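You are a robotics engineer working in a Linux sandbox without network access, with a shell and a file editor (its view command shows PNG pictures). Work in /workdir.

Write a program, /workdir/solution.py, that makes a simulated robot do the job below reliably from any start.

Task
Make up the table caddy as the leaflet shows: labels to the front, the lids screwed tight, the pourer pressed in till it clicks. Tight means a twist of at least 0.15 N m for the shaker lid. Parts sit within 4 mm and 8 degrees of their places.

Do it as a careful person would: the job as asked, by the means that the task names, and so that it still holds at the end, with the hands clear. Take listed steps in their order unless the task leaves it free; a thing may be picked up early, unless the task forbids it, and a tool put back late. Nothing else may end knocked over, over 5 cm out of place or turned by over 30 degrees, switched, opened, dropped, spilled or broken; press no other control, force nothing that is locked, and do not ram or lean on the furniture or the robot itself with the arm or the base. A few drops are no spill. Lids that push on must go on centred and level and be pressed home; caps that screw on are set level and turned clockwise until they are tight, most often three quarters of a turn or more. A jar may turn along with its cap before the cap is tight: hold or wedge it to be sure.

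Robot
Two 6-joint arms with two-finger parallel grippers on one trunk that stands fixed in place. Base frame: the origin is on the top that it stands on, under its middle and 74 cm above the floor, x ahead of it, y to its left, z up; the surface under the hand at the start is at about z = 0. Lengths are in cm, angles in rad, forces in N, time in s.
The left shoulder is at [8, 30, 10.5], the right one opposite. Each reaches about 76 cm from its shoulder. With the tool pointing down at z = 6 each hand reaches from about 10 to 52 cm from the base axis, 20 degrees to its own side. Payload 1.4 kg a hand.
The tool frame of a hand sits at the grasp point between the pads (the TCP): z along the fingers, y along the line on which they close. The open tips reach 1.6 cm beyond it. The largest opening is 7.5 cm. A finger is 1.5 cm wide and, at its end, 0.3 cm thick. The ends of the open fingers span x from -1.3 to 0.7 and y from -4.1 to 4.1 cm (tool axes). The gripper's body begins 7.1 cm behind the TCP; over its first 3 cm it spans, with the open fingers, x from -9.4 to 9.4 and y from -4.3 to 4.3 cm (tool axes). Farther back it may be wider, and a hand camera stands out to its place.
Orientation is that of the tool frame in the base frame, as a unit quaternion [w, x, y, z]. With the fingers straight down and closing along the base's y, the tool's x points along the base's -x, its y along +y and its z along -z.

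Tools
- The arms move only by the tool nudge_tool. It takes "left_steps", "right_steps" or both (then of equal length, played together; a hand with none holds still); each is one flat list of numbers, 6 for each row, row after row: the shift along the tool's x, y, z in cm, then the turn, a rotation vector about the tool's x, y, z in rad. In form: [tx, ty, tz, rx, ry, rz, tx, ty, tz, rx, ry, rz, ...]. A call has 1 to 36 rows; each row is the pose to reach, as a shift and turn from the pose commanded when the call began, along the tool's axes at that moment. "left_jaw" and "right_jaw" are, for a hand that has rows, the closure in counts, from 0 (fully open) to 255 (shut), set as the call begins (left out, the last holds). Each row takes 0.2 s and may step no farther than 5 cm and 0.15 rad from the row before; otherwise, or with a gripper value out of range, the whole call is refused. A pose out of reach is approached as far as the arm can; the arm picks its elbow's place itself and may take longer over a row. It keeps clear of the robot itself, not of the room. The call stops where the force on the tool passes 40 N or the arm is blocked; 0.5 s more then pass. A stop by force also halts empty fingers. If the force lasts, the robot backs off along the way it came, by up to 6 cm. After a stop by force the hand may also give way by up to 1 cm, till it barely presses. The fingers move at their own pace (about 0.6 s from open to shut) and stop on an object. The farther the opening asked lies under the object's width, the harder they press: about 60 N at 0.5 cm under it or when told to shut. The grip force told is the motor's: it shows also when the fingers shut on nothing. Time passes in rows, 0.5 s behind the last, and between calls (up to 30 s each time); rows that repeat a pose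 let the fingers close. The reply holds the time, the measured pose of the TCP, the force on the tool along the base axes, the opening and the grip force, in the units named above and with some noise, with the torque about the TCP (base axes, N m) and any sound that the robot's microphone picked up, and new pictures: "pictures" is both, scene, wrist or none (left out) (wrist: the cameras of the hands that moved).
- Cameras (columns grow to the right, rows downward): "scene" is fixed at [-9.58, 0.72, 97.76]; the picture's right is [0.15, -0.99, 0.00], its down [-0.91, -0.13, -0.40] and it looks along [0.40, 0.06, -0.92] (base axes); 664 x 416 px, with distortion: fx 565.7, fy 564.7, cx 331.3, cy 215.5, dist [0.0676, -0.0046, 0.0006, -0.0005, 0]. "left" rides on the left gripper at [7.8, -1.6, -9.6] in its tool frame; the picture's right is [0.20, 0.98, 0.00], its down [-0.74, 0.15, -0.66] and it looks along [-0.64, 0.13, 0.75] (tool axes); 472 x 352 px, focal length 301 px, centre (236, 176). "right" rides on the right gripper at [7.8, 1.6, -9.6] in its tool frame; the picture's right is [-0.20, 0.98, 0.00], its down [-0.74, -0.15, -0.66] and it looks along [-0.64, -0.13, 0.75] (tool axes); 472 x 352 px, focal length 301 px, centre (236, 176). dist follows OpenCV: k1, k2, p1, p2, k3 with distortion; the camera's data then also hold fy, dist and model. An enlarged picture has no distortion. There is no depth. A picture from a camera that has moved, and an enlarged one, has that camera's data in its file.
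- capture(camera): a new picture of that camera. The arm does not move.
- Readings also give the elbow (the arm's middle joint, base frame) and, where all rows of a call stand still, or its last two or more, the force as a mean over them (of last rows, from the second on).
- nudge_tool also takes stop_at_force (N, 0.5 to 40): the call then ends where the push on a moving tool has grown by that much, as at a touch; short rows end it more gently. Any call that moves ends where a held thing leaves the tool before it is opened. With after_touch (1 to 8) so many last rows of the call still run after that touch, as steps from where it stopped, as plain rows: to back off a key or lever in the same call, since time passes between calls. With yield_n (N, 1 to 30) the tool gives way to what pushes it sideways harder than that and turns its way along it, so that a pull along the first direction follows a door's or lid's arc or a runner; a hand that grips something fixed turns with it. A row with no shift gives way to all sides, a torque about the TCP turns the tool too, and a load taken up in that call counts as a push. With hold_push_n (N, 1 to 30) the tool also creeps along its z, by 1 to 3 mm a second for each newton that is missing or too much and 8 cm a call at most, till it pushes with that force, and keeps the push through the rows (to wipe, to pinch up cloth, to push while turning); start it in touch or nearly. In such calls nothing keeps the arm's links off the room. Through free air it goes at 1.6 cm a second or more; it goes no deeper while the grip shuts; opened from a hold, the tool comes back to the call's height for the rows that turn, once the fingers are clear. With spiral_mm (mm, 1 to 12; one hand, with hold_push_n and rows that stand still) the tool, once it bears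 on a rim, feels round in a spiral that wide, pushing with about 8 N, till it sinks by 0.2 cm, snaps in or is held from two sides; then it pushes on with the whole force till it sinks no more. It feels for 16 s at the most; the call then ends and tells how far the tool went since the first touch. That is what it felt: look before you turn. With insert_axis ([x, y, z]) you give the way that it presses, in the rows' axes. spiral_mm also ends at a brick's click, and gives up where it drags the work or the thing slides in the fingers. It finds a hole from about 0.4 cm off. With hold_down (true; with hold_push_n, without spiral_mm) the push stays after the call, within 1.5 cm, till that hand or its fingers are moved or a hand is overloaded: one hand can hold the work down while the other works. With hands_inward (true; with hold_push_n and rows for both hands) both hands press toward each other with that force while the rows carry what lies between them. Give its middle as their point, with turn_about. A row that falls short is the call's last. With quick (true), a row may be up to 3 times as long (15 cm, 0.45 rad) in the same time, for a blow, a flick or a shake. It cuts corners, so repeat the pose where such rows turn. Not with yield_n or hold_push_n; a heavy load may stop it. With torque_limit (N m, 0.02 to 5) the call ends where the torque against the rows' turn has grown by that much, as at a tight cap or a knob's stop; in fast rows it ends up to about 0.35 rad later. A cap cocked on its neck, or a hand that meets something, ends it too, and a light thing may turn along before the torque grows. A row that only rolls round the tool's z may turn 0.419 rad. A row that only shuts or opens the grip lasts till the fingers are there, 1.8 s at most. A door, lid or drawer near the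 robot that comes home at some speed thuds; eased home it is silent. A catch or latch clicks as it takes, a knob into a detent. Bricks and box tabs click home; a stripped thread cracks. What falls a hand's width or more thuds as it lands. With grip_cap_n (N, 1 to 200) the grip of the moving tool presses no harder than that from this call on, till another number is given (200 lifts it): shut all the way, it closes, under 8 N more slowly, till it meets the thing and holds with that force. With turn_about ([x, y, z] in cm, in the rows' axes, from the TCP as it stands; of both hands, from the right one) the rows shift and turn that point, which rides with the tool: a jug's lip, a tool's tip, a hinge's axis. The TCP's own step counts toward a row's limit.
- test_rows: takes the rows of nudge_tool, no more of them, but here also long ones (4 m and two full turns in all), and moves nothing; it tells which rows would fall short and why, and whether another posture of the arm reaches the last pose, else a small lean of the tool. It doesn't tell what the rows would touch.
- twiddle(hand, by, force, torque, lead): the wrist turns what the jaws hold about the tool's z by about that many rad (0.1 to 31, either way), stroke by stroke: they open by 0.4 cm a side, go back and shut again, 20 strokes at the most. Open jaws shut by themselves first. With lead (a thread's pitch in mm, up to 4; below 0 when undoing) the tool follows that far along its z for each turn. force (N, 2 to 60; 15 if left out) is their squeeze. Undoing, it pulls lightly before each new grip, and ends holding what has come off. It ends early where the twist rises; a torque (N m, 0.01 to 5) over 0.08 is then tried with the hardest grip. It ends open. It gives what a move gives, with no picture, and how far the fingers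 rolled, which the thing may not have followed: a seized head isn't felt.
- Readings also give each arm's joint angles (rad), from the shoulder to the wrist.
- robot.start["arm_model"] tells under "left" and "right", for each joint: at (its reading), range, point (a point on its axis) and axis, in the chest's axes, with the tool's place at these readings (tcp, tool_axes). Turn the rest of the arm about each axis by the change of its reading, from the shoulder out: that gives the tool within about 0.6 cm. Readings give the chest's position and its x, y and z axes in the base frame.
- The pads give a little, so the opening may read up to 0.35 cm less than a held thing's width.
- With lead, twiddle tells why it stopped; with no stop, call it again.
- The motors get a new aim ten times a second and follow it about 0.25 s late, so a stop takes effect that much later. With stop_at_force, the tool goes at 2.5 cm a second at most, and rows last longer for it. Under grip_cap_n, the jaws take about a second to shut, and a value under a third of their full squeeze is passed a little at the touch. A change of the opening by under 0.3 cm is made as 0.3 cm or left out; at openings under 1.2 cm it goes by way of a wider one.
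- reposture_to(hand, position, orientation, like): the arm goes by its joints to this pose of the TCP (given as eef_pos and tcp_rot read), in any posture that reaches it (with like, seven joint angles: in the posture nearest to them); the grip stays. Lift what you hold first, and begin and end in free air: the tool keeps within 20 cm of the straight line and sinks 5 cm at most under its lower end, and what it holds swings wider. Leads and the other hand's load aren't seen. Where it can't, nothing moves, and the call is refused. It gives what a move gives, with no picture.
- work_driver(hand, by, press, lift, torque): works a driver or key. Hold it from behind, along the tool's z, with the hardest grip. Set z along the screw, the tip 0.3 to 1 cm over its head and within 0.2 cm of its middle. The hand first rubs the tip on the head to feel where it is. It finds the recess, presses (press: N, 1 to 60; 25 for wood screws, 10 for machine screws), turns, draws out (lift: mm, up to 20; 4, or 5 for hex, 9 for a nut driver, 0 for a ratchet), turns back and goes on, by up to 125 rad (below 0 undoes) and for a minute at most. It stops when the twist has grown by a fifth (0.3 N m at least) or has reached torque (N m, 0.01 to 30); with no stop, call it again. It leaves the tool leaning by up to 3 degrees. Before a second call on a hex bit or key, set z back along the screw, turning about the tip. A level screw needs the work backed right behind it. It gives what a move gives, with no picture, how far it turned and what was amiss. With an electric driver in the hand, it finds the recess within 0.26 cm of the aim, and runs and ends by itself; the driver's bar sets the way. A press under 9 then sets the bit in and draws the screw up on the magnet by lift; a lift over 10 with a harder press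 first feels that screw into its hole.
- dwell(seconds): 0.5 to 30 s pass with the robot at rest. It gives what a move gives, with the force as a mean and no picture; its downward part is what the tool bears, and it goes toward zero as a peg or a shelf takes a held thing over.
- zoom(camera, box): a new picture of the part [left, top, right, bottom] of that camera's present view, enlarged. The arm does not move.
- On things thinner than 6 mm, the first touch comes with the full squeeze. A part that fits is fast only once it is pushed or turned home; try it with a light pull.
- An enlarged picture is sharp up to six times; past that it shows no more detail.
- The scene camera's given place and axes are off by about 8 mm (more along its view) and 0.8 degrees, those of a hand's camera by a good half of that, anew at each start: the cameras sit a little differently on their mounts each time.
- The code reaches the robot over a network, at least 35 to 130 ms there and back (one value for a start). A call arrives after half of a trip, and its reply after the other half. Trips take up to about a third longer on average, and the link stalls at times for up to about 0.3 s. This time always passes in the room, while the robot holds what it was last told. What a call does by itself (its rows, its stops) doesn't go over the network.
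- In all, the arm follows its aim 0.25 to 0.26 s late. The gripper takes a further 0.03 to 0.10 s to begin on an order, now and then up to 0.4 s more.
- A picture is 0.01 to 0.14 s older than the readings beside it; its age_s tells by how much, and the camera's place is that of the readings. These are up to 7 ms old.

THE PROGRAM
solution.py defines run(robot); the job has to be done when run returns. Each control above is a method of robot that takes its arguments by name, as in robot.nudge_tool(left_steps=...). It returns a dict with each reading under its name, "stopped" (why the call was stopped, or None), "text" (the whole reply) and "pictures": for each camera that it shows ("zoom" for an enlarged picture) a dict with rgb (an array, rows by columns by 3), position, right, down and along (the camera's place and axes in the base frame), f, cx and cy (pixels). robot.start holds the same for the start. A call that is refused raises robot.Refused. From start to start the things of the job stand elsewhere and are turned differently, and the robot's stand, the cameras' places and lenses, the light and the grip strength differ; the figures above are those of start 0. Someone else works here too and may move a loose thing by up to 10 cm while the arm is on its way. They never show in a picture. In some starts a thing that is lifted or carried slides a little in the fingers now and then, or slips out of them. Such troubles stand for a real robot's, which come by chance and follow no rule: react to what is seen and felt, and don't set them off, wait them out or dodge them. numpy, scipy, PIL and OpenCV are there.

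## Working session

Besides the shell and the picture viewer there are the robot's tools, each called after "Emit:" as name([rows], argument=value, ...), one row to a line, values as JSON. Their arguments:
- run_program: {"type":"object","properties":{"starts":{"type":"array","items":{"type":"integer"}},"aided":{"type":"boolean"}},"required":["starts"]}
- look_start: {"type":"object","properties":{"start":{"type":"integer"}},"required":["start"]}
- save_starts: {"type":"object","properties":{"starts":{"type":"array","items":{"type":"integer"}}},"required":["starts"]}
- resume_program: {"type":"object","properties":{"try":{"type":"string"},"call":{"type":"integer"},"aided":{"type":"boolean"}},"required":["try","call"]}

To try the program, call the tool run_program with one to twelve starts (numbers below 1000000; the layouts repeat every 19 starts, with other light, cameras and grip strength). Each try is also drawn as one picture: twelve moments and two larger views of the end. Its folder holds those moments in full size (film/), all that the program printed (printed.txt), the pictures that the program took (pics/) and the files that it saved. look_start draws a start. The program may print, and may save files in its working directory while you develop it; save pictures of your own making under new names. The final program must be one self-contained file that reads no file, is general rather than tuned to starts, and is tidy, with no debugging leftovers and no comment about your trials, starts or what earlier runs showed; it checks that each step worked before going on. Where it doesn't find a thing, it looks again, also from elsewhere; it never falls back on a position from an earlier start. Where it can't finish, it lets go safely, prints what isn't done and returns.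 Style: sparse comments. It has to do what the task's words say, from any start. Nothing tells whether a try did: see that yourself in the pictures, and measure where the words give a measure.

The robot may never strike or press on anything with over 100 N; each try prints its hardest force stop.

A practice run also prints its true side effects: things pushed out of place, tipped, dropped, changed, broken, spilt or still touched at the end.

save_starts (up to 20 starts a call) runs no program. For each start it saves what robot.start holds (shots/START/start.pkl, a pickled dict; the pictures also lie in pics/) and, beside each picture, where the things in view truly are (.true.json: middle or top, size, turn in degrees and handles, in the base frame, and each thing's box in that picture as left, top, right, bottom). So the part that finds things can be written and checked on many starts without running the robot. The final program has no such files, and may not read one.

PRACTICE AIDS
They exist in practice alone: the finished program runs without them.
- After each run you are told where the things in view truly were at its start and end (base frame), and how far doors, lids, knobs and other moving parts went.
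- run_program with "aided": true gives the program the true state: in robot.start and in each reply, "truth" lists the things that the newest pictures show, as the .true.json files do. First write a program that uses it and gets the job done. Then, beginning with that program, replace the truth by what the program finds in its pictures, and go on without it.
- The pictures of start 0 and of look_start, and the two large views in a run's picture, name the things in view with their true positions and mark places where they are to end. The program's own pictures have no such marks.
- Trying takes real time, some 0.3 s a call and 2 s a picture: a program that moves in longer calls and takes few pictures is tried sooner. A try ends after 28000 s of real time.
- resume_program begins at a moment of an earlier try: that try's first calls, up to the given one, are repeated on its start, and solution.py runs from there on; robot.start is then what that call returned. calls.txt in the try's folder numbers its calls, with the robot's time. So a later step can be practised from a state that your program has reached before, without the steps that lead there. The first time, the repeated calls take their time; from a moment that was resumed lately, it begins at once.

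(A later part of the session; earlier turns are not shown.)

```bash
cd /workdir; cat src/k_job.py
```

```text
from j_hands import *  # BUILD


# ---------------------------------------------------------------- the job

LID_TOUCH, LID_HOME, POURER_HOME, SIGN_FOOT = 7.6, 7.0, 11.2, 1.0
TURN, PITCH, TIGHT = 0.04, 0.045, 0.4


def stroke(arm, T, G, skip):
    """The longest run of tool poses by which an arm can turn a lid at T clockwise with the hold G."""
    tools = T @ spin(2, -np.arange(0, 4 * np.pi, TURN)) @ G
    Q = arm.solve(np.array([tools, raised(tools, 1.2), raised(tools, -1.2)]))
    good = np.flatnonzero((arm.leeway(Q).min(0) > 0.03) & (arm.gaps(np.nan_to_num(Q[0]), 6.2, skip, alone=True) > 0.5))
    return tools[max(np.split(good, np.flatnonzero(np.diff(good) > 1) + 1), key=len)]


def stroke_costs(arm, T, skip):
    holds = HOLDS[LID]
    cost = np.full(len(holds.G), np.inf)
    for tilt in (-30, -15, 0, 15):
        angle = TURN * len(stroke(arm, T, holds.G[holds.tilt == tilt][0], skip))
        cost[holds.tilt == tilt] = 5 * ramp(angle, 4, 1) + abs(tilt) / 30 if angle > 0.9 else np.inf
    return cost


class Job(Hands):
    """The leaflet's steps."""

    def fetch(self, thing, goal, whim):
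        """Ends with a thing in a hand that can bring it to its goal."""
        for _ in range(5):
            self.inspect(thing)
            leg = plan(self.arms, thing, goal if thing.faced or thing.name not in PRINT else None, whim)
            say(" leg", versus(thing), leg.arm.side, "tilt %.0f w%.1f cost %.1f" % (HOLDS[thing.kind].tilt[leg.hold], HOLDS[thing.kind].width[leg.hold], leg.cost), "final" if leg.final else leg.end[:3, 3])  # DEBUG
            self.grasp(thing, leg)
            self.lift(leg.arm)
            if leg.final:
                return leg.arm
            self.set_down(leg.arm, leg.end)
        raise Trouble(f"the {thing.name} cannot be turned the right way")

    def gauge(self, thing, under=None):
        """Measures a thing that has been put in its place; gives its pose on what is under it, as seen in the same pictures."""
        shots = []
        for _ in range(4):
            shots.append(self.close_up(thing, shots, also=under))
            fit = fuse(thing, thing.T, shots[-2:])
            say("   gauge %.2f" % merit(fit), shot=shots[-1], fits=[(thing, fit.T)])  # DEBUG
            if len(shots) > 1 and merit(fit) > LIKELY:
                thing.move_to(fit.T)
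                return inv(fuse(under, under.T, shots[-2:]).T if under else self.caddy.T) @ thing.T
        self.relocate(thing)
        raise Trouble(f"the {thing.name} is not where it was put")

    def spot(self, thing, shot):
        fit = coloured(thing, track(thing, thing.T, shot, on_table(thing, thing.T, 0.15, 0.08, 0.008, 0.03)), [shot])
        say("   spot %.2f %.0f" % (merit(fit), fit.amount), fit.T[:3, 3] - thing.T[:3, 3], shot=shot, fits=[(thing, fit.T)])  # DEBUG
        if fit.amount < 45:
            return fit.T if fit.support > 0.4 else thing.T
        if merit(fit) < 0.45:
            raise Trouble(f"the {thing.name} is no longer where it was")
        return fit.T

    def pocket(self, jar, whim):
        place = shift((POCKET_X, POCKETS[jar.name], POCKET_FLOOR))
        if not sits(jar, self.caddy.T @ place):
            goal = Goal(self.caddy.T @ place, 3.0)
            arm = self.fetch(jar, goal, whim)
            tool = self.poise(arm, goal.T, goal.hover, lambda shot: self.spot_caddy(shot) @ place)
            self.feed(arm, tool, CADDY_TOP - POCKET_FLOOR, 0.12)
            self.let_go(arm, goal.T)
        jar.faced = False
        self.inspect(jar)
        say(" pocketed", versus(jar))  # DEBUG
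        if not (jar.faced and sits(jar, self.caddy.T @ place)):
            raise Trouble(f"the {jar.name} does not sit right")

    def cap(self, jar, whim):
        start = raised(jar.T, LID_TOUCH)
        lids = [thing for thing in self.room.things if thing.kind is LID]
        lids = [lid for lid in lids if not self.in_caddy(lid) or norm(lid.T[:2, 3] - start[:2, 3]) < 4] or lids
        lid = min(lids, key=lambda lid: norm(lid.middle - start[:3, 3]))
        goal = Goal(start, 1.4, lambda arm: stroke_costs(arm, start, (jar, lid)))
        again = centred(inv(jar.T) @ lid.T, LID_TOUCH + 0.4)
        if again:
            leg = plan(self.arms, lid, goal, whim)
            arm, G = leg.arm, HOLDS[LID].G[leg.hold]
            lid.T = leg.start = stroke(arm, lid.T, G, (jar, lid))[3] @ inv(G)
            self.grasp(lid, leg)
        else:
            arm = self.fetch(lid, goal, whim)
            first = stroke(arm, start, inv(arm.grip), (jar, lid))[3] @ arm.grip
            tool = self.poise(arm, first, goal.hover, lambda shot: raised(self.spot(jar, shot), LID_TOUCH))
            arm.settle(raised(tool, 0.8), 0.04)
            for height in (0.4, 0.0, -0.3):
                arm.settle(raised(tool, height), 0, 1)
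                say("   seat", arm=arm, T=tool)  # DEBUG
            if arm.emptied():
                raise Trouble("the lid slipped out of the fingers")
            lid.T = tool @ arm.grip
        turned = self.screw(arm, jar, lid)
        seat = self.gauge(lid, jar)
        say(" capped %.1f" % turned, versus(lid), versus(jar), seat[:3, 3])  # DEBUG
        if not centred(seat, LID_HOME + (0.6 if turned > 5 or again else 0.25)):
            raise Trouble(f"the {jar.name} shaker's lid is not down")

    def screw(self, arm, jar, lid):
        """Turns a lid that is held on its jar till it is tight, pressing on it so that the caddy stays put.

        Gives the angle that it took.
        """
        G, arm.held, snug, turned = inv(arm.grip), None, False, 0.0
        for _ in range(14):
            tools = stroke(arm, lid.T, G, (jar, lid))
            k, sunk = apart(arm.tool(), tools)[1].argmin(), 0.0
            if arm.opening > 5:
                arm.play(arm.solve(tools[k::-3]))
                arm.settle(tools[0], 0.08, 3)
                arm.jaws(0)
                k = 0
            while k < len(tools) - 1 and not arm.emptied():
                part = tools[[k + 1] * 3] if snug else tools[k + 1:k + 37]
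                sunk = min(sunk + PITCH * TURN * len(part), lid.T[2, 3] - jar.T[2, 3] - LID_HOME)
                stopped = arm.play(arm.solve(raised(part, -sunk - (1.2 if snug else 0.5))), torque_limit=0.6 if snug else 0.15)
                k, before = apart(arm.tool(arm.aimed()), tools)[1].argmin(), k
                turned += TURN * (k - before)
                say("   turn", k, "%.2f" % sunk, arm=arm, T=raised(tools[k], -sunk))  # DEBUG
                if snug and (arm.torque[2] > TIGHT or stopped):
                    k = apart(arm.tool(), tools)[1].argmin()
                    lid.T = raised(tools[k], -sunk) @ inv(G) @ spin(2, 0.09)
                    arm.glide(lid.T @ G, 0.4)
                    self.release(arm, 4.4, 3.0)
                    return turned
                snug = snug or stopped or arm.torque[2] > 0.18
            lid.T = raised(lid.T, -sunk)
            arm.glide(raised(tools[k], -sunk), 0.6)
            arm.jaws(6)
            G = HOLDS[LID].G[arm.leg.hold]
        raise Trouble("the lid does not take")

    def plug(self, cruet, pourer, whim):
        goal = Goal(raised(cruet.T, POURER_HOME), 2.3, lambda arm: np.where(HOLDS[POURER].usual, 0, np.inf))
        again = centred(inv(cruet.T) @ pourer.T, POURER_HOME + 0.6)
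        if again:
            leg = plan(self.arms, pourer, goal, whim)
            self.grasp(pourer, leg)
            arm, tool = leg.arm, leg.arm.tool()
            arm.sounds = []
        else:
            arm = self.fetch(pourer, goal, whim)
            tool = self.poise(arm, arm.leg.end, goal.hover, lambda shot: raised(self.spot(cruet, shot), POURER_HOME))
            arm.sounds = []
            tool = self.feed(arm, tool, 1.3, 0.1)
        for _ in range(40):
            clicked = any(sound in heard for heard in arm.sounds for sound in ("snap", "click"))
            firm = arm.force[2] > 26
            if clicked or firm:
                break
            arm.settle(raised(tool, arm.tool()[2, 3] - tool[2, 3] - 0.45), 0, 1, 0.4)
            say("   press", arm=arm, T=tool)  # DEBUG
        self.let_go(arm, goal.T)
        seat = self.gauge(pourer, cruet)
        say(" plugged", versus(pourer), versus(cruet), seat[:3, 3])  # DEBUG
        # A pourer that is home already gives no second click.
        if not (centred(seat, POURER_HOME + 0.6) and (clicked or again and firm)):
            raise Trouble("the pourer has not clicked in")

    def post(self, sign, whim):
        slot = shift((*SLOT[:2], SIGN_FOOT))
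        if not sits(sign, self.caddy.T @ slot):
            goal = Goal(self.caddy.T @ slot, SLOT[2] - SIGN_FOOT + 0.9)
            arm = self.fetch(sign, goal, whim)
            place = inv(self.caddy.T) @ arm.leg.end
            tool = self.poise(arm, arm.leg.end, goal.hover, lambda shot: self.spot_caddy(shot) @ place)
            tool = self.feed(arm, tool, SLOT[2] - SIGN_FOOT, 0.9, 0.13)
            if abs(self.lower(arm, tool)) > 0.6:
                raise Trouble("the sign does not stand on the floor of its slot")
            self.straighten(arm, sign)
            self.let_go(arm, arm.leg.end)
        self.gauge(sign)
        say(" posted", versus(sign), (inv(self.caddy.T @ slot) @ sign.T)[:3, 3])  # DEBUG
        if not sits(sign, self.caddy.T @ slot):
            raise Trouble("the sign does not sit right")

    def straighten(self, arm, sign):
        """Stands the held sign plumb, as the other arm sees it from the side, so that it doesn't tip when let go."""
        arm.relax()
        try:
            shot = self.close_up(sign, [], [arm.other.sign * self.caddy.T[:3, 1]])
        except Trouble:
            return
        for _ in range(4):
            fit = track(sign, sign.T, shot, on_table(sign, sign.T, 0.3, 0.2, 0.025, 0.01))
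            lean = fit.T[:3, 2] @ self.caddy.T[:3, 0]
            say("   lean %.1f %.2f" % (57.3 * lean, fit.support), arm=arm, shot=shot, fits=[(sign, fit.T)])  # DEBUG
            if abs(lean) < 0.005 or fit.support < 0.5:
                break
            foot = pose(self.caddy.T[:3, :3], sign.T[:3, 3])
            arm.settle(foot @ spin(1, -lean) @ inv(foot) @ arm.tool(), 0.03, 4)
            shot = screen_off(arm.other.look(sign.corners), self.room.things)
        arm.other.park()

    # ------------------------------------------------------------ seeing it through

    def recover(self):
        """Frees the hands after a step has gone wrong, and finds again what may have moved."""
        self.room.unknown, dropped = [], []
        for arm in self.arms:
            arm.relax()
            if arm.held and arm.emptied():
                dropped.append(arm.held)
                arm.held = None
            elif arm.held:
                self.put_back(arm)
            elif arm.opening > 0.3 and arm.reply[arm.side + "_grip_force"] > 10:
                self.release(arm, arm.opening, 3.0)
            arm.rise()
        for thing in dropped:
            self.relocate(thing)
        if self.caddy:
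            self.check_caddy()

    def persist(self, step, *things):
        """Tries a step, each time less bound to the easiest way; tells whether it got done."""
        for attempt in range(6):
            try:
                if attempt and things:
                    self.recover()
                step(*things, attempt) if things else step()
                return True
            except Exception as trouble:
                print("trouble:", trouble)
                say(" ", blame())  # DEBUG
                snap(self, "trouble%d" % len(ROBOT.log))  # DEBUG
        return False

    def make_up(self):
        """Works through the leaflet; gives what is left undone."""
        if not self.persist(self.wake):
            return ["everything"]
        snap(self, "wake")  # DEBUG
        shakers, cruet = [self.room[name] for name in ("cheese", "chilli", "oregano")], self.room["oil"]
        steps = [(f"{jar.name} shaker in its pocket", self.pocket, jar) for jar in shakers]
        steps += [(f"lid tight on the {jar.name} shaker", self.cap, jar) for jar in shakers]
        steps += [("cruet in its pocket", self.pocket, cruet), ("pourer pressed in", self.plug, cruet, self.room["pourer"]),
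                  ("sign in its slot", self.post, self.room["sign"])]
        while steps and self.persist(*steps[0][1:]):
            steps.pop(0)
            snap(self, str(9 - len(steps)))  # DEBUG
        return [step[0] for step in steps]

    def stand_clear(self):
        for arm in self.arms:
            try:
                if arm.held and not arm.emptied():
                    self.put_back(arm)
            except Exception:
                self.lower(arm, raised(arm.tool(), -arm.held.corners[:, 2].min()))
                self.let_go(arm, arm.held.T)
            arm.held = None
            arm.rise()


def sits(thing, T, near=0.6, askew=0.14):
    far, turned = apart(thing.T, T if thing.name in PRINT else thing.alike(T))
    return far < near and turned < askew


def centred(seat, height):
    """Whether a cap with this pose on its jar is level on the neck, no higher than given."""
    return norm(seat[:2, 3]) < 0.65 and height - 2 < seat[2, 3] < height and seat[2, 2] > np.cos(0.1)


def run(robot):
    job = Job(robot)
    undone = job.make_up()
    job.stand_clear()
    print("not done: " + "; ".join(undone) if undone else "the caddy is made up")
```

```bash
cd /workdir; cat src/j_hands.py
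```

```text
from i_plan import *  # BUILD


# ---------------------------------------------------------------- handling things

class Hands(Bench):
    """Taking, carrying and setting down, each checked by sight."""

    def glance(self, arm):
        return screen_off(arm.look(), self.room.things)

    def grasp(self, thing, leg):
        arm, holds = self.use(leg.arm), HOLDS[thing.kind]
        G, width, standoff = holds.G[leg.hold], holds.width[leg.hold], holds.standoff[leg.hold]
        arm.jaws(min(width + SPARE + 3 * apart(thing.T, leg.start)[1], FULL_OPENING))
        Q = arm.solve(backed(leg.start @ G, standoff + np.array([1.5, 0.7, 0])))
        good = (arm.leeway(Q) > 0.03) & (arm.gaps(np.nan_to_num(Q)) > arm.margin)
        arm.travel(Q[good.argmax() if good.any() else -1])
        shot = self.glance(arm)
        fit = coloured(thing, track(thing, thing.T, shot, on_table(thing, thing.T, 0.4, 0.2, 0.015, 0.05)), [shot])
        say("   pregrasp %.2f %.2f %.0f" % (merit(fit), fit.colour, fit.amount), fit.T[:3, 3] - thing.T[:3, 3], shot=shot, fits=[(thing, fit.T)])  # DEBUG
        if merit(fit) < 0.5:
            raise Trouble(f"the {thing.name} is no longer where it was")
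        T = fit.T @ inv(thing.T) @ leg.start @ G
        arm.glide(backed(T, standoff))
        arm.settle(backed(T, standoff), 0.15, 2)
        if arm.glide(T, 0.8) or apart(arm.tool(), T)[0] > 0.7:
            arm.glide(backed(T, standoff))
            raise Trouble(f"the hand met something on its way to the {thing.name}")
        arm.settle(T, 0.08, 4)
        arm.jaws(0)
        say("   shut", arm=arm, T=T)  # DEBUG
        if not -0.45 < arm.opening - width < 0.45:
            self.release(arm, width, standoff)
            raise Trouble(f"the jaws did not close well on the {thing.name}")
        arm.held, arm.grip, arm.leg, arm.clasp = thing, inv(G), leg, arm.opening
        thing.T = leg.start = T @ arm.grip

    def lift(self, arm):
        stopped = arm.glide(raised(arm.leg.start @ inv(arm.grip), LIFT + 0.3), 0.7)
        if stopped:
            raise Trouble(f"the {arm.held.name} could not be lifted: {stopped}")
        self.check_hold(arm)

    def check_hold(self, arm):
        """Measures how a thing sits in the fingers, in which it may have slid; gives the picture."""
        thing = arm.held
        if arm.emptied():
            raise Trouble(f"the {thing.name} slipped out of the fingers")
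        shot, fits = self.glance(arm), []
        tool = arm.tool(shot.q, shot.way)
        holds = HOLDS[thing.kind]
        # A jar that keeps the jaws wider than its faces is rolled between them.
        roll = 0.6 * max(arm.opening - holds.width[arm.leg.hold] + 0.02, 0) * (thing.name in PRINT)
        tries = [(arm.grip, 0, 1), (inv(holds.G[arm.leg.hold]), 0, 1)] + [(arm.grip, drop, 3) for drop in (0.7, 2, 3.5, 5)]
        for grip, drop, scale in tries:
            T = raised(tool @ grip, -drop)
            prior = spread(thing, T, tool, 0.2 * scale, 0.06, 0.2 * scale, 0.012, 0.05 * scale, 0.012)
            prior = np.linalg.inv(np.linalg.inv(prior) + np.diag([0] * 5 + [roll ** 2]))
            fits.append(coloured(thing, track(thing, T, shot, prior), [shot]))
        fit = fits[np.argmax([merit(fit) for fit in fits] + np.array([0.07, 0.05, 0, 0, 0, 0]))]
        say("   hold %.2f %.2f %.0f" % (merit(fit), fit.colour, fit.amount), untwist(inv(tool) @ fit.T @ inv(arm.grip)) * (1, 1, 1, 57, 57, 57), shot=shot, fits=[(thing, fit.T)])  # DEBUG
        if fit is not fits[0]: say(" slid %.2f %.2f" % (merit(fit), merit(fits[0])), untwist(inv(tool) @ fit.T @ inv(arm.grip)) * (1, 1, 1, 57, 57, 57), versus(Thing(thing.name, thing.kind, fit.T, thing.faced)))  # DEBUG
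        if merit(fit) > (0.55 if fit is fits[0] else 0.45):
            arm.grip, thing.T = inv(tool) @ fit.T, fit.T
        elif fits[0].amount > 35:
            raise Trouble(f"the {thing.name} cannot be made out in the fingers")
        if abs(arm.opening - arm.clasp) > 0.6:
            raise Trouble(f"the {thing.name} has slid from its hold")
        return screen_off(shot, self.room.things)

    def poise(self, arm, T, hover, locate):
        """Carries a thing to a height over its place T, which locate finds anew in each picture.

        Gives the tool's pose for that place.
        """
        arm.travel(arm.solve(raised(T @ inv(arm.grip), hover)))
        for _ in range(5):
            found = locate(self.check_hold(arm))
            tool = (arm.held.alike(found) if arm.held.kind.round else found) @ inv(arm.grip)
            far, turned = apart(arm.tool(), raised(tool, hover))
            say("   poise", arm=arm, T=raised(tool, hover))  # DEBUG
            if far < 0.3 and turned < 0.025:
                return tool
            if arm.gaps(arm.line(arm.tool(), T @ inv(arm.grip))[-1:])[0] < -0.15 or arm.glide(raised(tool, hover)):
                break
            arm.settle(raised(tool, hover), 0.1, 3)
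        raise Trouble(f"the {arm.held.name} could not be brought over its place")

    def lower(self, arm, tool):
        """Lets the held thing down till it bears on something; gives how high over the tool pose that is."""
        for height in np.arange(arm.tool()[2, 3] - tool[2, 3] - 0.4, -1.4, -0.4):
            arm.settle(raised(tool, height), 0, 1)
            say("   lower", arm=arm, T=raised(tool, height))  # DEBUG
            if arm.tool()[2, 3] - tool[2, 3] - height + 0.06 * (arm.force[2] + arm.held.kind.weight) > 0.58 or arm.emptied():
                break
        return arm.tool()[2, 3] - tool[2, 3]

    def feed(self, arm, tool, rim, pitch):
        """Feels a thing down into an opening whose rim it meets so high over the tool pose; gives that pose, corrected."""
        over = rim + 0.45
        for k in range(20):
            T = shift(pitch * np.sqrt(k) * np.array([np.cos(2.4 * k), np.sin(2.4 * k), 0])) @ tool
            arm.settle(raised(T, over), 0.05, 6)
            say("   over", arm=arm, T=raised(T, over))  # DEBUG
            reached = self.lower(arm, T)
            if arm.emptied():
                raise Trouble(f"the {arm.held.name} slipped out of the fingers")
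            if reached < min(0.7, rim / 2):
                return T
            over = max(reached, rim - 0.3) + 0.5
            arm.glide(raised(T, over))
        raise Trouble(f"the {arm.held.name} does not go in")

    def release(self, arm, width, standoff):
        arm.held = None
        arm.relax()
        arm.jaws(min(width + SPARE - 0.4, FULL_OPENING))
        arm.withdraw(standoff)

    def let_go(self, arm, T):
        """Leaves the held thing at T."""
        holds, thing = HOLDS[arm.held.kind], arm.held
        self.release(arm, holds.width[arm.leg.hold], holds.standoff[arm.leg.hold] + 0.5)
        thing.T = T

    def set_down(self, arm, T):
        tool = self.poise(arm, T, 2.0, lambda shot: T)
        arm.glide(raised(tool, 0.6), 0.5)
        self.lower(arm, tool)
        self.let_go(arm, T)

    def put_back(self, arm):
        """Sets the held thing down by feel, where it was taken from or on the free table."""
        with contextlib.suppress(Trouble):
            self.check_hold(arm)
        thing = arm.held
        places = np.r_[[arm.leg.start], resting_places(thing, self.room), [on_floor(thing.kind, thing.T, 0)]]
        tools = places @ inv(arm.grip)
        Q = arm.solve(np.array([tools, raised(tools, LIFT)]))
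        good = (arm.leeway(Q).min(0) > 0) & (arm.gaps(np.nan_to_num(Q[0]), alone=True) > -0.15)
        far, turned = apart(arm.tool(), tools)
        cost = np.where(good, far + 10 * turned + 15 * (np.arange(len(far)) > 0), np.inf)
        best = np.r_[cost[:-1], 1e3].argmin()
        T, tool = places[best], tools[best]
        say(" put back", best, T[:3, 3], T[2, 2])  # DEBUG
        if norm(arm.tool()[:2, 3] - tool[:2, 3]) > 1 or turned[best] > 0.1:
            arm.rise(arm.aim[2, 3] + 4)
            arm.travel(Q[1, best])
        arm.settle(raised(tool, max(arm.tool()[2, 3] - tool[2, 3], 0.5)), 0.1, 3)
        rim = self.lower(arm, tool)
        if rim > 0.8 and T[2, 2] > 0.99 and thing.kind in (SIGN, POURER):
            self.feed(arm, tool, rim, 0.1)
        self.let_go(arm, T)

    def spot_caddy(self, shot):
        fit = track(self.caddy, self.caddy.T, shot, spread(self.caddy, self.caddy.T, self.caddy.T, 0.3, 0.3, 0.15, 0.006, 0.006, 0.015))
        say("   caddy %.2f %.0f" % (fit.support, fit.amount), untwist(inv(self.caddy.T) @ fit.T) * (1, 1, 1, 57, 57, 57), shot=shot, fits=[(self.caddy, fit.T)])  # DEBUG
        if fit.amount < 30:
            return self.caddy.T
        if fit.support < 0.55:
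            raise Trouble("the caddy is no longer where it was")
        return fit.T
```

```bash
cd /workdir; cat src/e_arm.py
```

```text
from d_room import *  # BUILD
from scipy.sparse.csgraph import dijkstra


# ---------------------------------------------------------------- the arms

# What sets an arm apart from its readings: foot, joint zeros, sag per N m, backlash, the camera's seat.
ERROR_MEAN = np.r_[0.2, 0, -0.07, np.zeros(6), 0, 7.5e-4, 7e-4, 0.0044, 0.0124, 0.016,
                   -0.002, -1e-4, 0, -1e-4, -2e-4, -6e-4, np.zeros(6)]
ERROR_SPREAD = np.r_[[0.06] * 3, 0.007, 0.006, 0.007, 0.028, 0.025, 0.048, 1e-5, 3e-4, 6e-4, 0.002, 0.004, 0.008,
                     [5e-4] * 6, 0.25, 0.32, 0.6, 0.006, 0.004, 0.004]
HOME = backward(pose(FLANGE[:3, :3], (33.7, 0, 12)))
COMPLIANCE = np.array([0.0125, 0.0125, 0.0125, 0.1, 0.1, 0.1])  # rad per N m
FULL_OPENING = 7.5


def picture_pose(picture):
    axes = np.c_[picture["right"], picture["down"], picture["along"]]
    return pose(Rotation.from_matrix(axes).as_matrix(), picture["position"])


class Arm:
    """One arm. Joint angles are those that its motors read; poses are where the tool truly is."""

    def __init__(self, robot, side, room):
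        self.robot, self.side, self.sign, self.room = robot, side, SIDES[side], room
        self.foot, self.errors = shift((6.0, 30.0 * self.sign, 0.0)), ERROR_MEAN.copy()
        self.way, self.other = np.zeros(6), None
        self.held = self.grip = self.leg = self.clasp = None
        self.sounds = []
        self.margin, self.random = 2.5, np.random.default_rng(0)
        self.note(robot.start)
        self.aim = self.read
        self.lens = Shot(robot.start["pictures"][side], None)
        self.seat = inv(self.read) @ picture_pose(robot.start["pictures"][side])
        self.postures, self.cameras = self.stances(), (None, None)

    def note(self, reply):
        self.reply, self.opening = reply, reply[self.side + "_opening"]
        turn = Rotation.from_quat(np.roll(reply[self.side + "_tcp_rot"], -1))
        self.read = pose(turn.as_matrix(), reply[self.side + "_eef_pos"])
        self.q = backward(inv(self.foot) @ self.read)
        self.force, self.torque = reply[self.side + "_force"], reply[self.side + "_wrist_torque"]
        self.sounds.append(str(reply.get("heard")))
        if self.held:
            self.held.T = self.tool() @ self.grip

    def base(self, errors):
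        return self.foot @ shift(errors[..., :3] + forward(HOME)[0][:3, 3] - forward(HOME + errors[..., 3:9])[0][..., :3, 3])

    def true_joints(self, q, way, errors):
        return q + errors[..., 3:9] + errors[..., 9:15] * gravity_torques(q) + errors[..., 15:21] * way

    def tool(self, q=None, way=0.0, errors=None):
        q, way = (self.q, self.way) if q is None else (q, way)
        errors = self.errors if errors is None else errors
        return self.base(errors) @ forward(self.true_joints(q, way, errors))[0]

    def mount(self, errors=None):
        return self.seat @ twist((self.errors if errors is None else errors)[..., 21:])

    def solve(self, T, way=0.0):
        true = q = backward(inv(self.base(self.errors)) @ T)
        for _ in range(2):
            q = q + true - self.true_joints(q, way, self.errors)
        return q

    def droop(self, q):
        """How far the load pulls the soft joints from their aims."""
        if not self.held:
            return 0.0
        T, points, axes = forward(q)
        lever = apply(T @ self.grip, self.held.kind.heart)[..., None, :] - points
        return COMPLIANCE * self.held.kind.weight / 100 * (np.cross(lever, -UP) * axes).sum(-1)

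    def leeway(self, q):
        return np.minimum(room_to_limits(q), room_to_limits(q + self.errors[3:9]) + 0.01)

    # ------------------------------------------------------------ room to move

    def spheres(self, Q, opening, load=None):
        T, joints, axes = forward(Q + self.errors[3:9] + self.errors[9:15] * gravity_torques(Q))
        hand = hand_spheres(self.sign, opening)
        hand = hand if load is None else np.r_[hand, load]
        elbow, wrist, centre = joints[:, 2], joints[:, 3], joints[:, 4]
        links = [elbow + (wrist - elbow) * t for t in (0.25, 0.5, 0.75, 1.0)]
        links += [centre + axes[:, 4] * d for d in (0.0, 3.5, 6.5)] + [(wrist + centre) / 2 + axes[:, 4] * 5]
        P = np.concatenate([apply(T, hand[:, :3]), np.stack(links, 1)], 1)
        return apply(self.base(self.errors), P), np.r_[hand[:, 3], [4.2] * 4, [3.5] * 4]

    def load(self):
        if not self.held:
            return None
        spheres = self.held.spheres()
        return np.c_[apply(self.grip, spheres[:, :3]), spheres[:, 3]]

    def outline(self):
        P, radii = self.spheres(self.q[None], self.opening, self.load())
        return [slab(part.min(0) - 3, part.max(0) + 3) for part in (P[0, :-8], P[0, -8:])]

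    def obstacles(self, skip=(), alone=False):
        return self.room.solids((self.held, *skip)) + ([] if alone else self.other.outline())

    def gaps(self, Q, opening=None, skip=(), load=None, alone=False):
        opening, solids = self.opening if opening is None else opening, self.obstacles(skip, alone)
        parts = np.array_split(Q, len(Q) // 1000 + 1)
        return np.concatenate([clearance(*self.spheres(part, opening, load), solids) for part in parts])

    def trace(self, a, b, step, turn):
        """Joint angles on the straight way from a to b, close enough for the given tool steps."""
        T = self.tool(np.linspace(a, b, 9))
        far, turned = apart(T[:-1], T[1:])
        return np.linspace(a, b, int(8 * max(far.max() / step, turned.max() / turn)) + 2)

    def retreat(self, q, way, distances):
        """Postures that take the tool away from that of q, leaning it outward as far as the wrist needs."""
        T, across = forward(q)[0], rot(2, q[0])
        leans = across @ rot(1, -np.arange(0, 1.2, 0.02)) @ across.T
        Q = backward(pose(leans @ T[:3, :3], T[:3, 3] + np.outer(distances, way)[:, None]))
        good = self.leeway(Q) > 0
        return Q[np.arange(len(Q)), good.argmax(1)][good.any(1)]

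    def route(self, goal):
        """Corners of a free way to the goal. A load is kept low and level."""
        ends, load, solids = np.array([self.q, goal]), self.load(), self.obstacles()
        tools, slack = self.tool(ends), np.minimum(self.gaps(ends, load=load) - 0.15, self.margin)
        ups = (tools @ self.grip)[:, :3, 2] if self.held else None

        def free(Q):
            T = self.tool(Q)
            need = [s + growth * np.maximum(norm(T[:, :3, 3] - end[:3, 3], axis=1) - 1, 0) for s, end in zip(slack, tools)]
            ok = clearance(*self.spheres(Q, self.opening, load), solids) >= np.minimum(np.min(need, 0), self.margin)
            return ok & ((T @ self.grip)[:, 2, 2] > ups[:, 2].min() - 0.25) if self.held else ok

        for growth, spread, count in ((0.25, 1, 160), (0.2, 1, 30), (0.1, 1, 70), (0.1, 3, 160), (0.03, 2, 40), (0, 2, 100)):
            if free(self.trace(self.q, goal, 1.2, 0.1)).all():
                return [goal]
            seeds = np.concatenate([self.retreat(q, way, (2, 4, 7, 11, 16, 22))
                                    for q, T in zip(ends, tools) for way in (UP, -T[:3, 2])])
            (a, b), (t, scale) = self.random.choice(np.r_[ends, seeds], (2, 1500)), self.random.random((2, 1500, 1))
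            Q = a + t * (b - a) + self.random.normal(size=(1500, 6)) * scale * spread * (0.3, 0.25, 0.2, 0.3, 0.2, 0.4)
            Q[:, 3] = np.minimum(Q[:, 3], UPPER[3] - 0.06)
            Q = np.r_[seeds, Q[self.leeway(Q) > 0][:700]]
            Q = np.r_[ends, Q[free(Q)][:count]]
            T = self.tool(Q)
            cost = norm(T[:, None, :3, 3] - T[:, :3, 3], axis=2) + 8 * norm(Q[:, None] - Q, axis=2) + 4
            if self.held:
                cost *= 1 + np.maximum(T[:, None, 2, 3], T[:, 2, 3]) / 12
            checked = set()
            while len(checked) < 250:
                length, before = dijkstra(cost, indices=1, return_predecessors=True)
                if np.isinf(length[0]):
                    break
                way = [0]
                while way[-1] != 1:
                    way.append(before[way[-1]])
                for i, j in zip(way, way[1:]):
                    if (i, j) not in checked:
                        checked.add((i, j))
                        if not free(self.trace(Q[i], Q[j], 1.2, 0.1)).all():
                            cost[i, j] = cost[j, i] = np.inf
                            break
                else:
                    return list(Q[way[1:]])
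        return None

    # ------------------------------------------------------------ moving

    def send(self, aims, jaw=None, **options):
        """Plays one call's rows and keeps track of the pose that is commanded after it."""
        rows = {self.side + "_steps": untwist(inv(self.aim) @ np.array(aims)).ravel().tolist()}
        if jaw is not None:
            rows[self.side + "_jaw"] = int(np.clip(round(255 * (1 - jaw / FULL_OPENING)), 0, 255))
        before = self.q
        self.note(self.robot.nudge_tool(**rows, **options))
        self.way = np.clip(self.way + (self.q - before) / 0.004, -1, 1)
        far, turned = apart(self.read, aims[-1])
        short = any(key.startswith(self.side + " hand out of reach") for key in self.reply)
        stopped = self.reply["stopped"] or ("out of reach" if short else None)
        self.aim = self.read if stopped else aims[-1]
        return stopped or ("blocked" if far > 4 or turned > 0.25 else None)

    def anchor(self):
        """Commands the aim outright, since rows only ever add to the last command."""
        turn = np.roll(Rotation.from_matrix(self.aim[:3, :3]).as_quat(), 1)
        with contextlib.suppress(self.robot.Refused):
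            self.note(self.robot.reposture_to(hand=self.side, position=self.aim[:3, 3].tolist(), orientation=turn.tolist(),
                                              like=self.reply[self.side + "_joint angles"]))

    def play(self, Q, **options):
        """Runs through joint angles, a row each; tells why it stopped early, if it did."""
        if not np.isfinite(Q).all():
            raise Trouble(f"out of the {self.side} arm's reach")
        aims = self.foot @ forward(Q - self.droop(Q))[0]
        for part in np.array_split(aims, (len(aims) + 35) // 36):
            stopped = self.send(part, **options)
            if stopped:
                return stopped
        return None

    def aimed(self):
        q = backward(inv(self.foot) @ self.aim)
        return q + self.droop(q)

    def travel(self, goal):
        corners = self.route(goal) if np.isfinite(goal).all() else None
        if corners is None:
            raise Trouble(f"no free way for the {self.side} arm")
        step, turn = (2.0, 0.09) if self.held else (3.5, 0.13)
        corners = [self.aimed()] + corners
        Q = np.concatenate([self.trace(a, b, step, turn)[1:] for a, b in zip(corners, corners[1:])])
        Q = np.r_[[corners[0]] * 2, Q, [goal] * 2]
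        stopped = self.play((Q[:-2] + Q[1:-1] + Q[2:]) / 3)
        self.way = np.where(np.abs(goal - corners[-2]) > 0.01, np.sign(goal - corners[-2]), self.way)
        if stopped:
            raise Trouble(f"the {self.side} arm was stopped on its way: {stopped}")
        far, turned = apart(self.tool(), self.tool(goal))
        if far > 0.85 or turned > (0.06 if self.held else 0.035):
            say(" lag", self.q - goal, far, turned)  # DEBUG
            self.anchor()

    def line(self, A, B, step=1.0, turn=0.08):
        far, turned = apart(A, B)
        t = np.linspace(0, 1, int(max(far / step, turned / turn)) + 2)[1:]
        T = between(A, B, t)
        T[:, :3, 3] = A[:3, 3] + np.outer(t, B[:3, 3] - A[:3, 3])
        return self.solve(T)

    def glide(self, T, step=1.0, **options):
        """Moves the tool straight to a pose."""
        Q = self.line(self.tool(self.aimed()), T, step)
        if not (room_to_limits(Q) > -0.04).all():
            raise Trouble(f"out of the {self.side} arm's reach")
        return self.play(np.r_[Q, Q[-1:]], **options)

    def settle(self, T, near=0.05, tries=10, strain=0.03):
        """Creeps through the joints' friction till the tool is at T."""
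        plain = self.solve(T)
        for _ in range(tries):
            far, turned = apart(self.tool(), T)
            if far < near and turned < near / 8:
                return
            miss = self.solve(T, self.way) - self.q
            turning_back = (miss * self.way < 0) & (np.abs(miss) > 0.0008)
            step = miss + 0.002 * np.sign(miss) * turning_back
            if self.play(self.trace(self.aimed(), plain + np.clip(self.aimed() + step - plain, -strain, strain), 1.0, 0.1)):
                return

    def relax(self):
        self.play(self.trace(self.aimed(), self.q, 1.0, 0.1))

    def jaws(self, opening):
        self.send([self.aim] * 4, opening)

    def emptied(self):
        return self.opening < min(0.5 * self.clasp, 0.2)

    def withdraw(self, distance):
        """Draws the hand back along its fingers, as far as it can go."""
        T = self.tool(self.aimed())
        Q = self.line(T, T @ shift(-distance * UP), 0.7)
        Q = Q[np.cumprod(room_to_limits(Q) > -0.02) > 0]
        if len(Q):
            self.play(np.r_[Q, Q[-1:]])

    def rise(self, height=26.0):
        Q = np.r_[[self.aimed()], self.retreat(self.aimed(), UP, np.arange(1.5, height - self.aim[2, 3], 1.5))]
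        if len(Q) > 1:
            self.play(np.concatenate([self.trace(a, b, 2.0, 0.1)[1:] for a, b in zip(Q, Q[1:])]))

    def park(self):
        rests = np.array([[turn * self.sign, -0.55, 0.05, -0.25, 0.0, 0.0] for turn in (0.9, 0.6, 0.3, 0.0)])
        if np.abs(self.q - rests).max(1).min() > 0.05:
            self.travel(rests[np.argmax(self.gaps(rests) > 2.5)])

    # ------------------------------------------------------------ seeing

    def blinds(self):
        """Convex pieces of the hand, in its camera's frame."""
        return [apply(inv(self.mount()), piece) for piece in finger_corners(self.opening)]

    def look(self, around=None):
        """A picture from the hand camera, enlarged round the given points."""
        half, centre = self.lens.size / 2, None
        if around is not None:
            uv = np.clip(self.lens.pixels(apply(inv(self.tool() @ self.mount()), around)), 0, self.lens.size)
            half = half * np.clip(((uv.max(0) - uv.min(0) + 24) / self.lens.size).max(), 0.2, 1)
            centre = np.clip((uv.max(0) + uv.min(0)) / 2, half, self.lens.size - half)
        if half[0] < 0.45 * self.lens.size[0]:
            box = np.r_[np.ceil(centre - half), np.floor(centre + half)].tolist()
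            picture = self.robot.zoom(camera=self.side, box=box)["pictures"]["zoom"]
        else:
            picture = self.robot.capture(camera=self.side)["pictures"][self.side]
        shot = Shot(picture, None)
        shot.arm, shot.way = self, self.way
        shot.q = backward(inv(self.foot) @ picture_pose(picture) @ inv(self.seat))
        shot.T = self.tool(shot.q, shot.way) @ self.mount()
        for piece in self.blinds():
            shot.cover(piece, 0.008 * self.margin ** 2)
        return shot

    def stances(self):
        """Many postures from which the camera looks down on the table."""
        Q = self.random.uniform((-1.7, -0.9, -1.0, -1.9, -1.25, -1.9), (1.7, 1.3, 1.1, -0.12, 1.25, 1.9), (160000, 6))
        T = self.foot @ forward(Q)[0]
        x, y, z = T[:, :3, 3].T
        keep = (z > 6) & (z < 38) & (x > 10) & (x < 56) & (y * self.sign > -20) & (T[:, 2, 2] < -0.35)
        return Q[keep & ((T @ self.seat)[:, 2, 2] < -0.25)]

    def sights(self, points):
        """For each stance: the camera's place, and which of the points are in its picture."""
        if self.cameras[0] is not self.errors:
            self.cameras = self.errors, self.tool(self.postures) @ self.mount()
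        self.lens.covered[:] = 0
        for piece in self.blinds():
            self.lens.cover(piece, 0.04)
        self.lens.covered[:8], self.lens.covered[:, :8], self.lens.covered[:, -8:] = 1, 1, 1
        Q = apply(inv(self.cameras[1]), points)
        return self.cameras[1][:, :3, 3], self.lens.open_at(self.lens.pixels(Q)) & (Q[..., 2] > 4)

    def take_stance(self, merit, bonus=None):
        """Goes to the free stance of most merit; bonus(i) may add to that of the best few."""
        merit = merit - 0.04 * norm(self.postures - self.q, axis=1)
        best = np.argsort(-merit)[:1500]
        best = best[self.gaps(self.postures[best], load=self.load()) > self.margin + 0.5]
        if self.held:
            best = best[(self.tool(self.postures[best]) @ self.grip)[:, 2, 2] > min(0.7, self.held.T[2, 2] - 0.2)]
        best = best[:40]
        if bonus:
            best = best[np.argsort([-merit[i] - bonus(i) for i in best])]
        for i in best[:4]:
            if self.route(self.postures[i]):
                self.travel(self.postures[i])
                return i
        raise Trouble(f"the {self.side} arm finds no place to look from")
```

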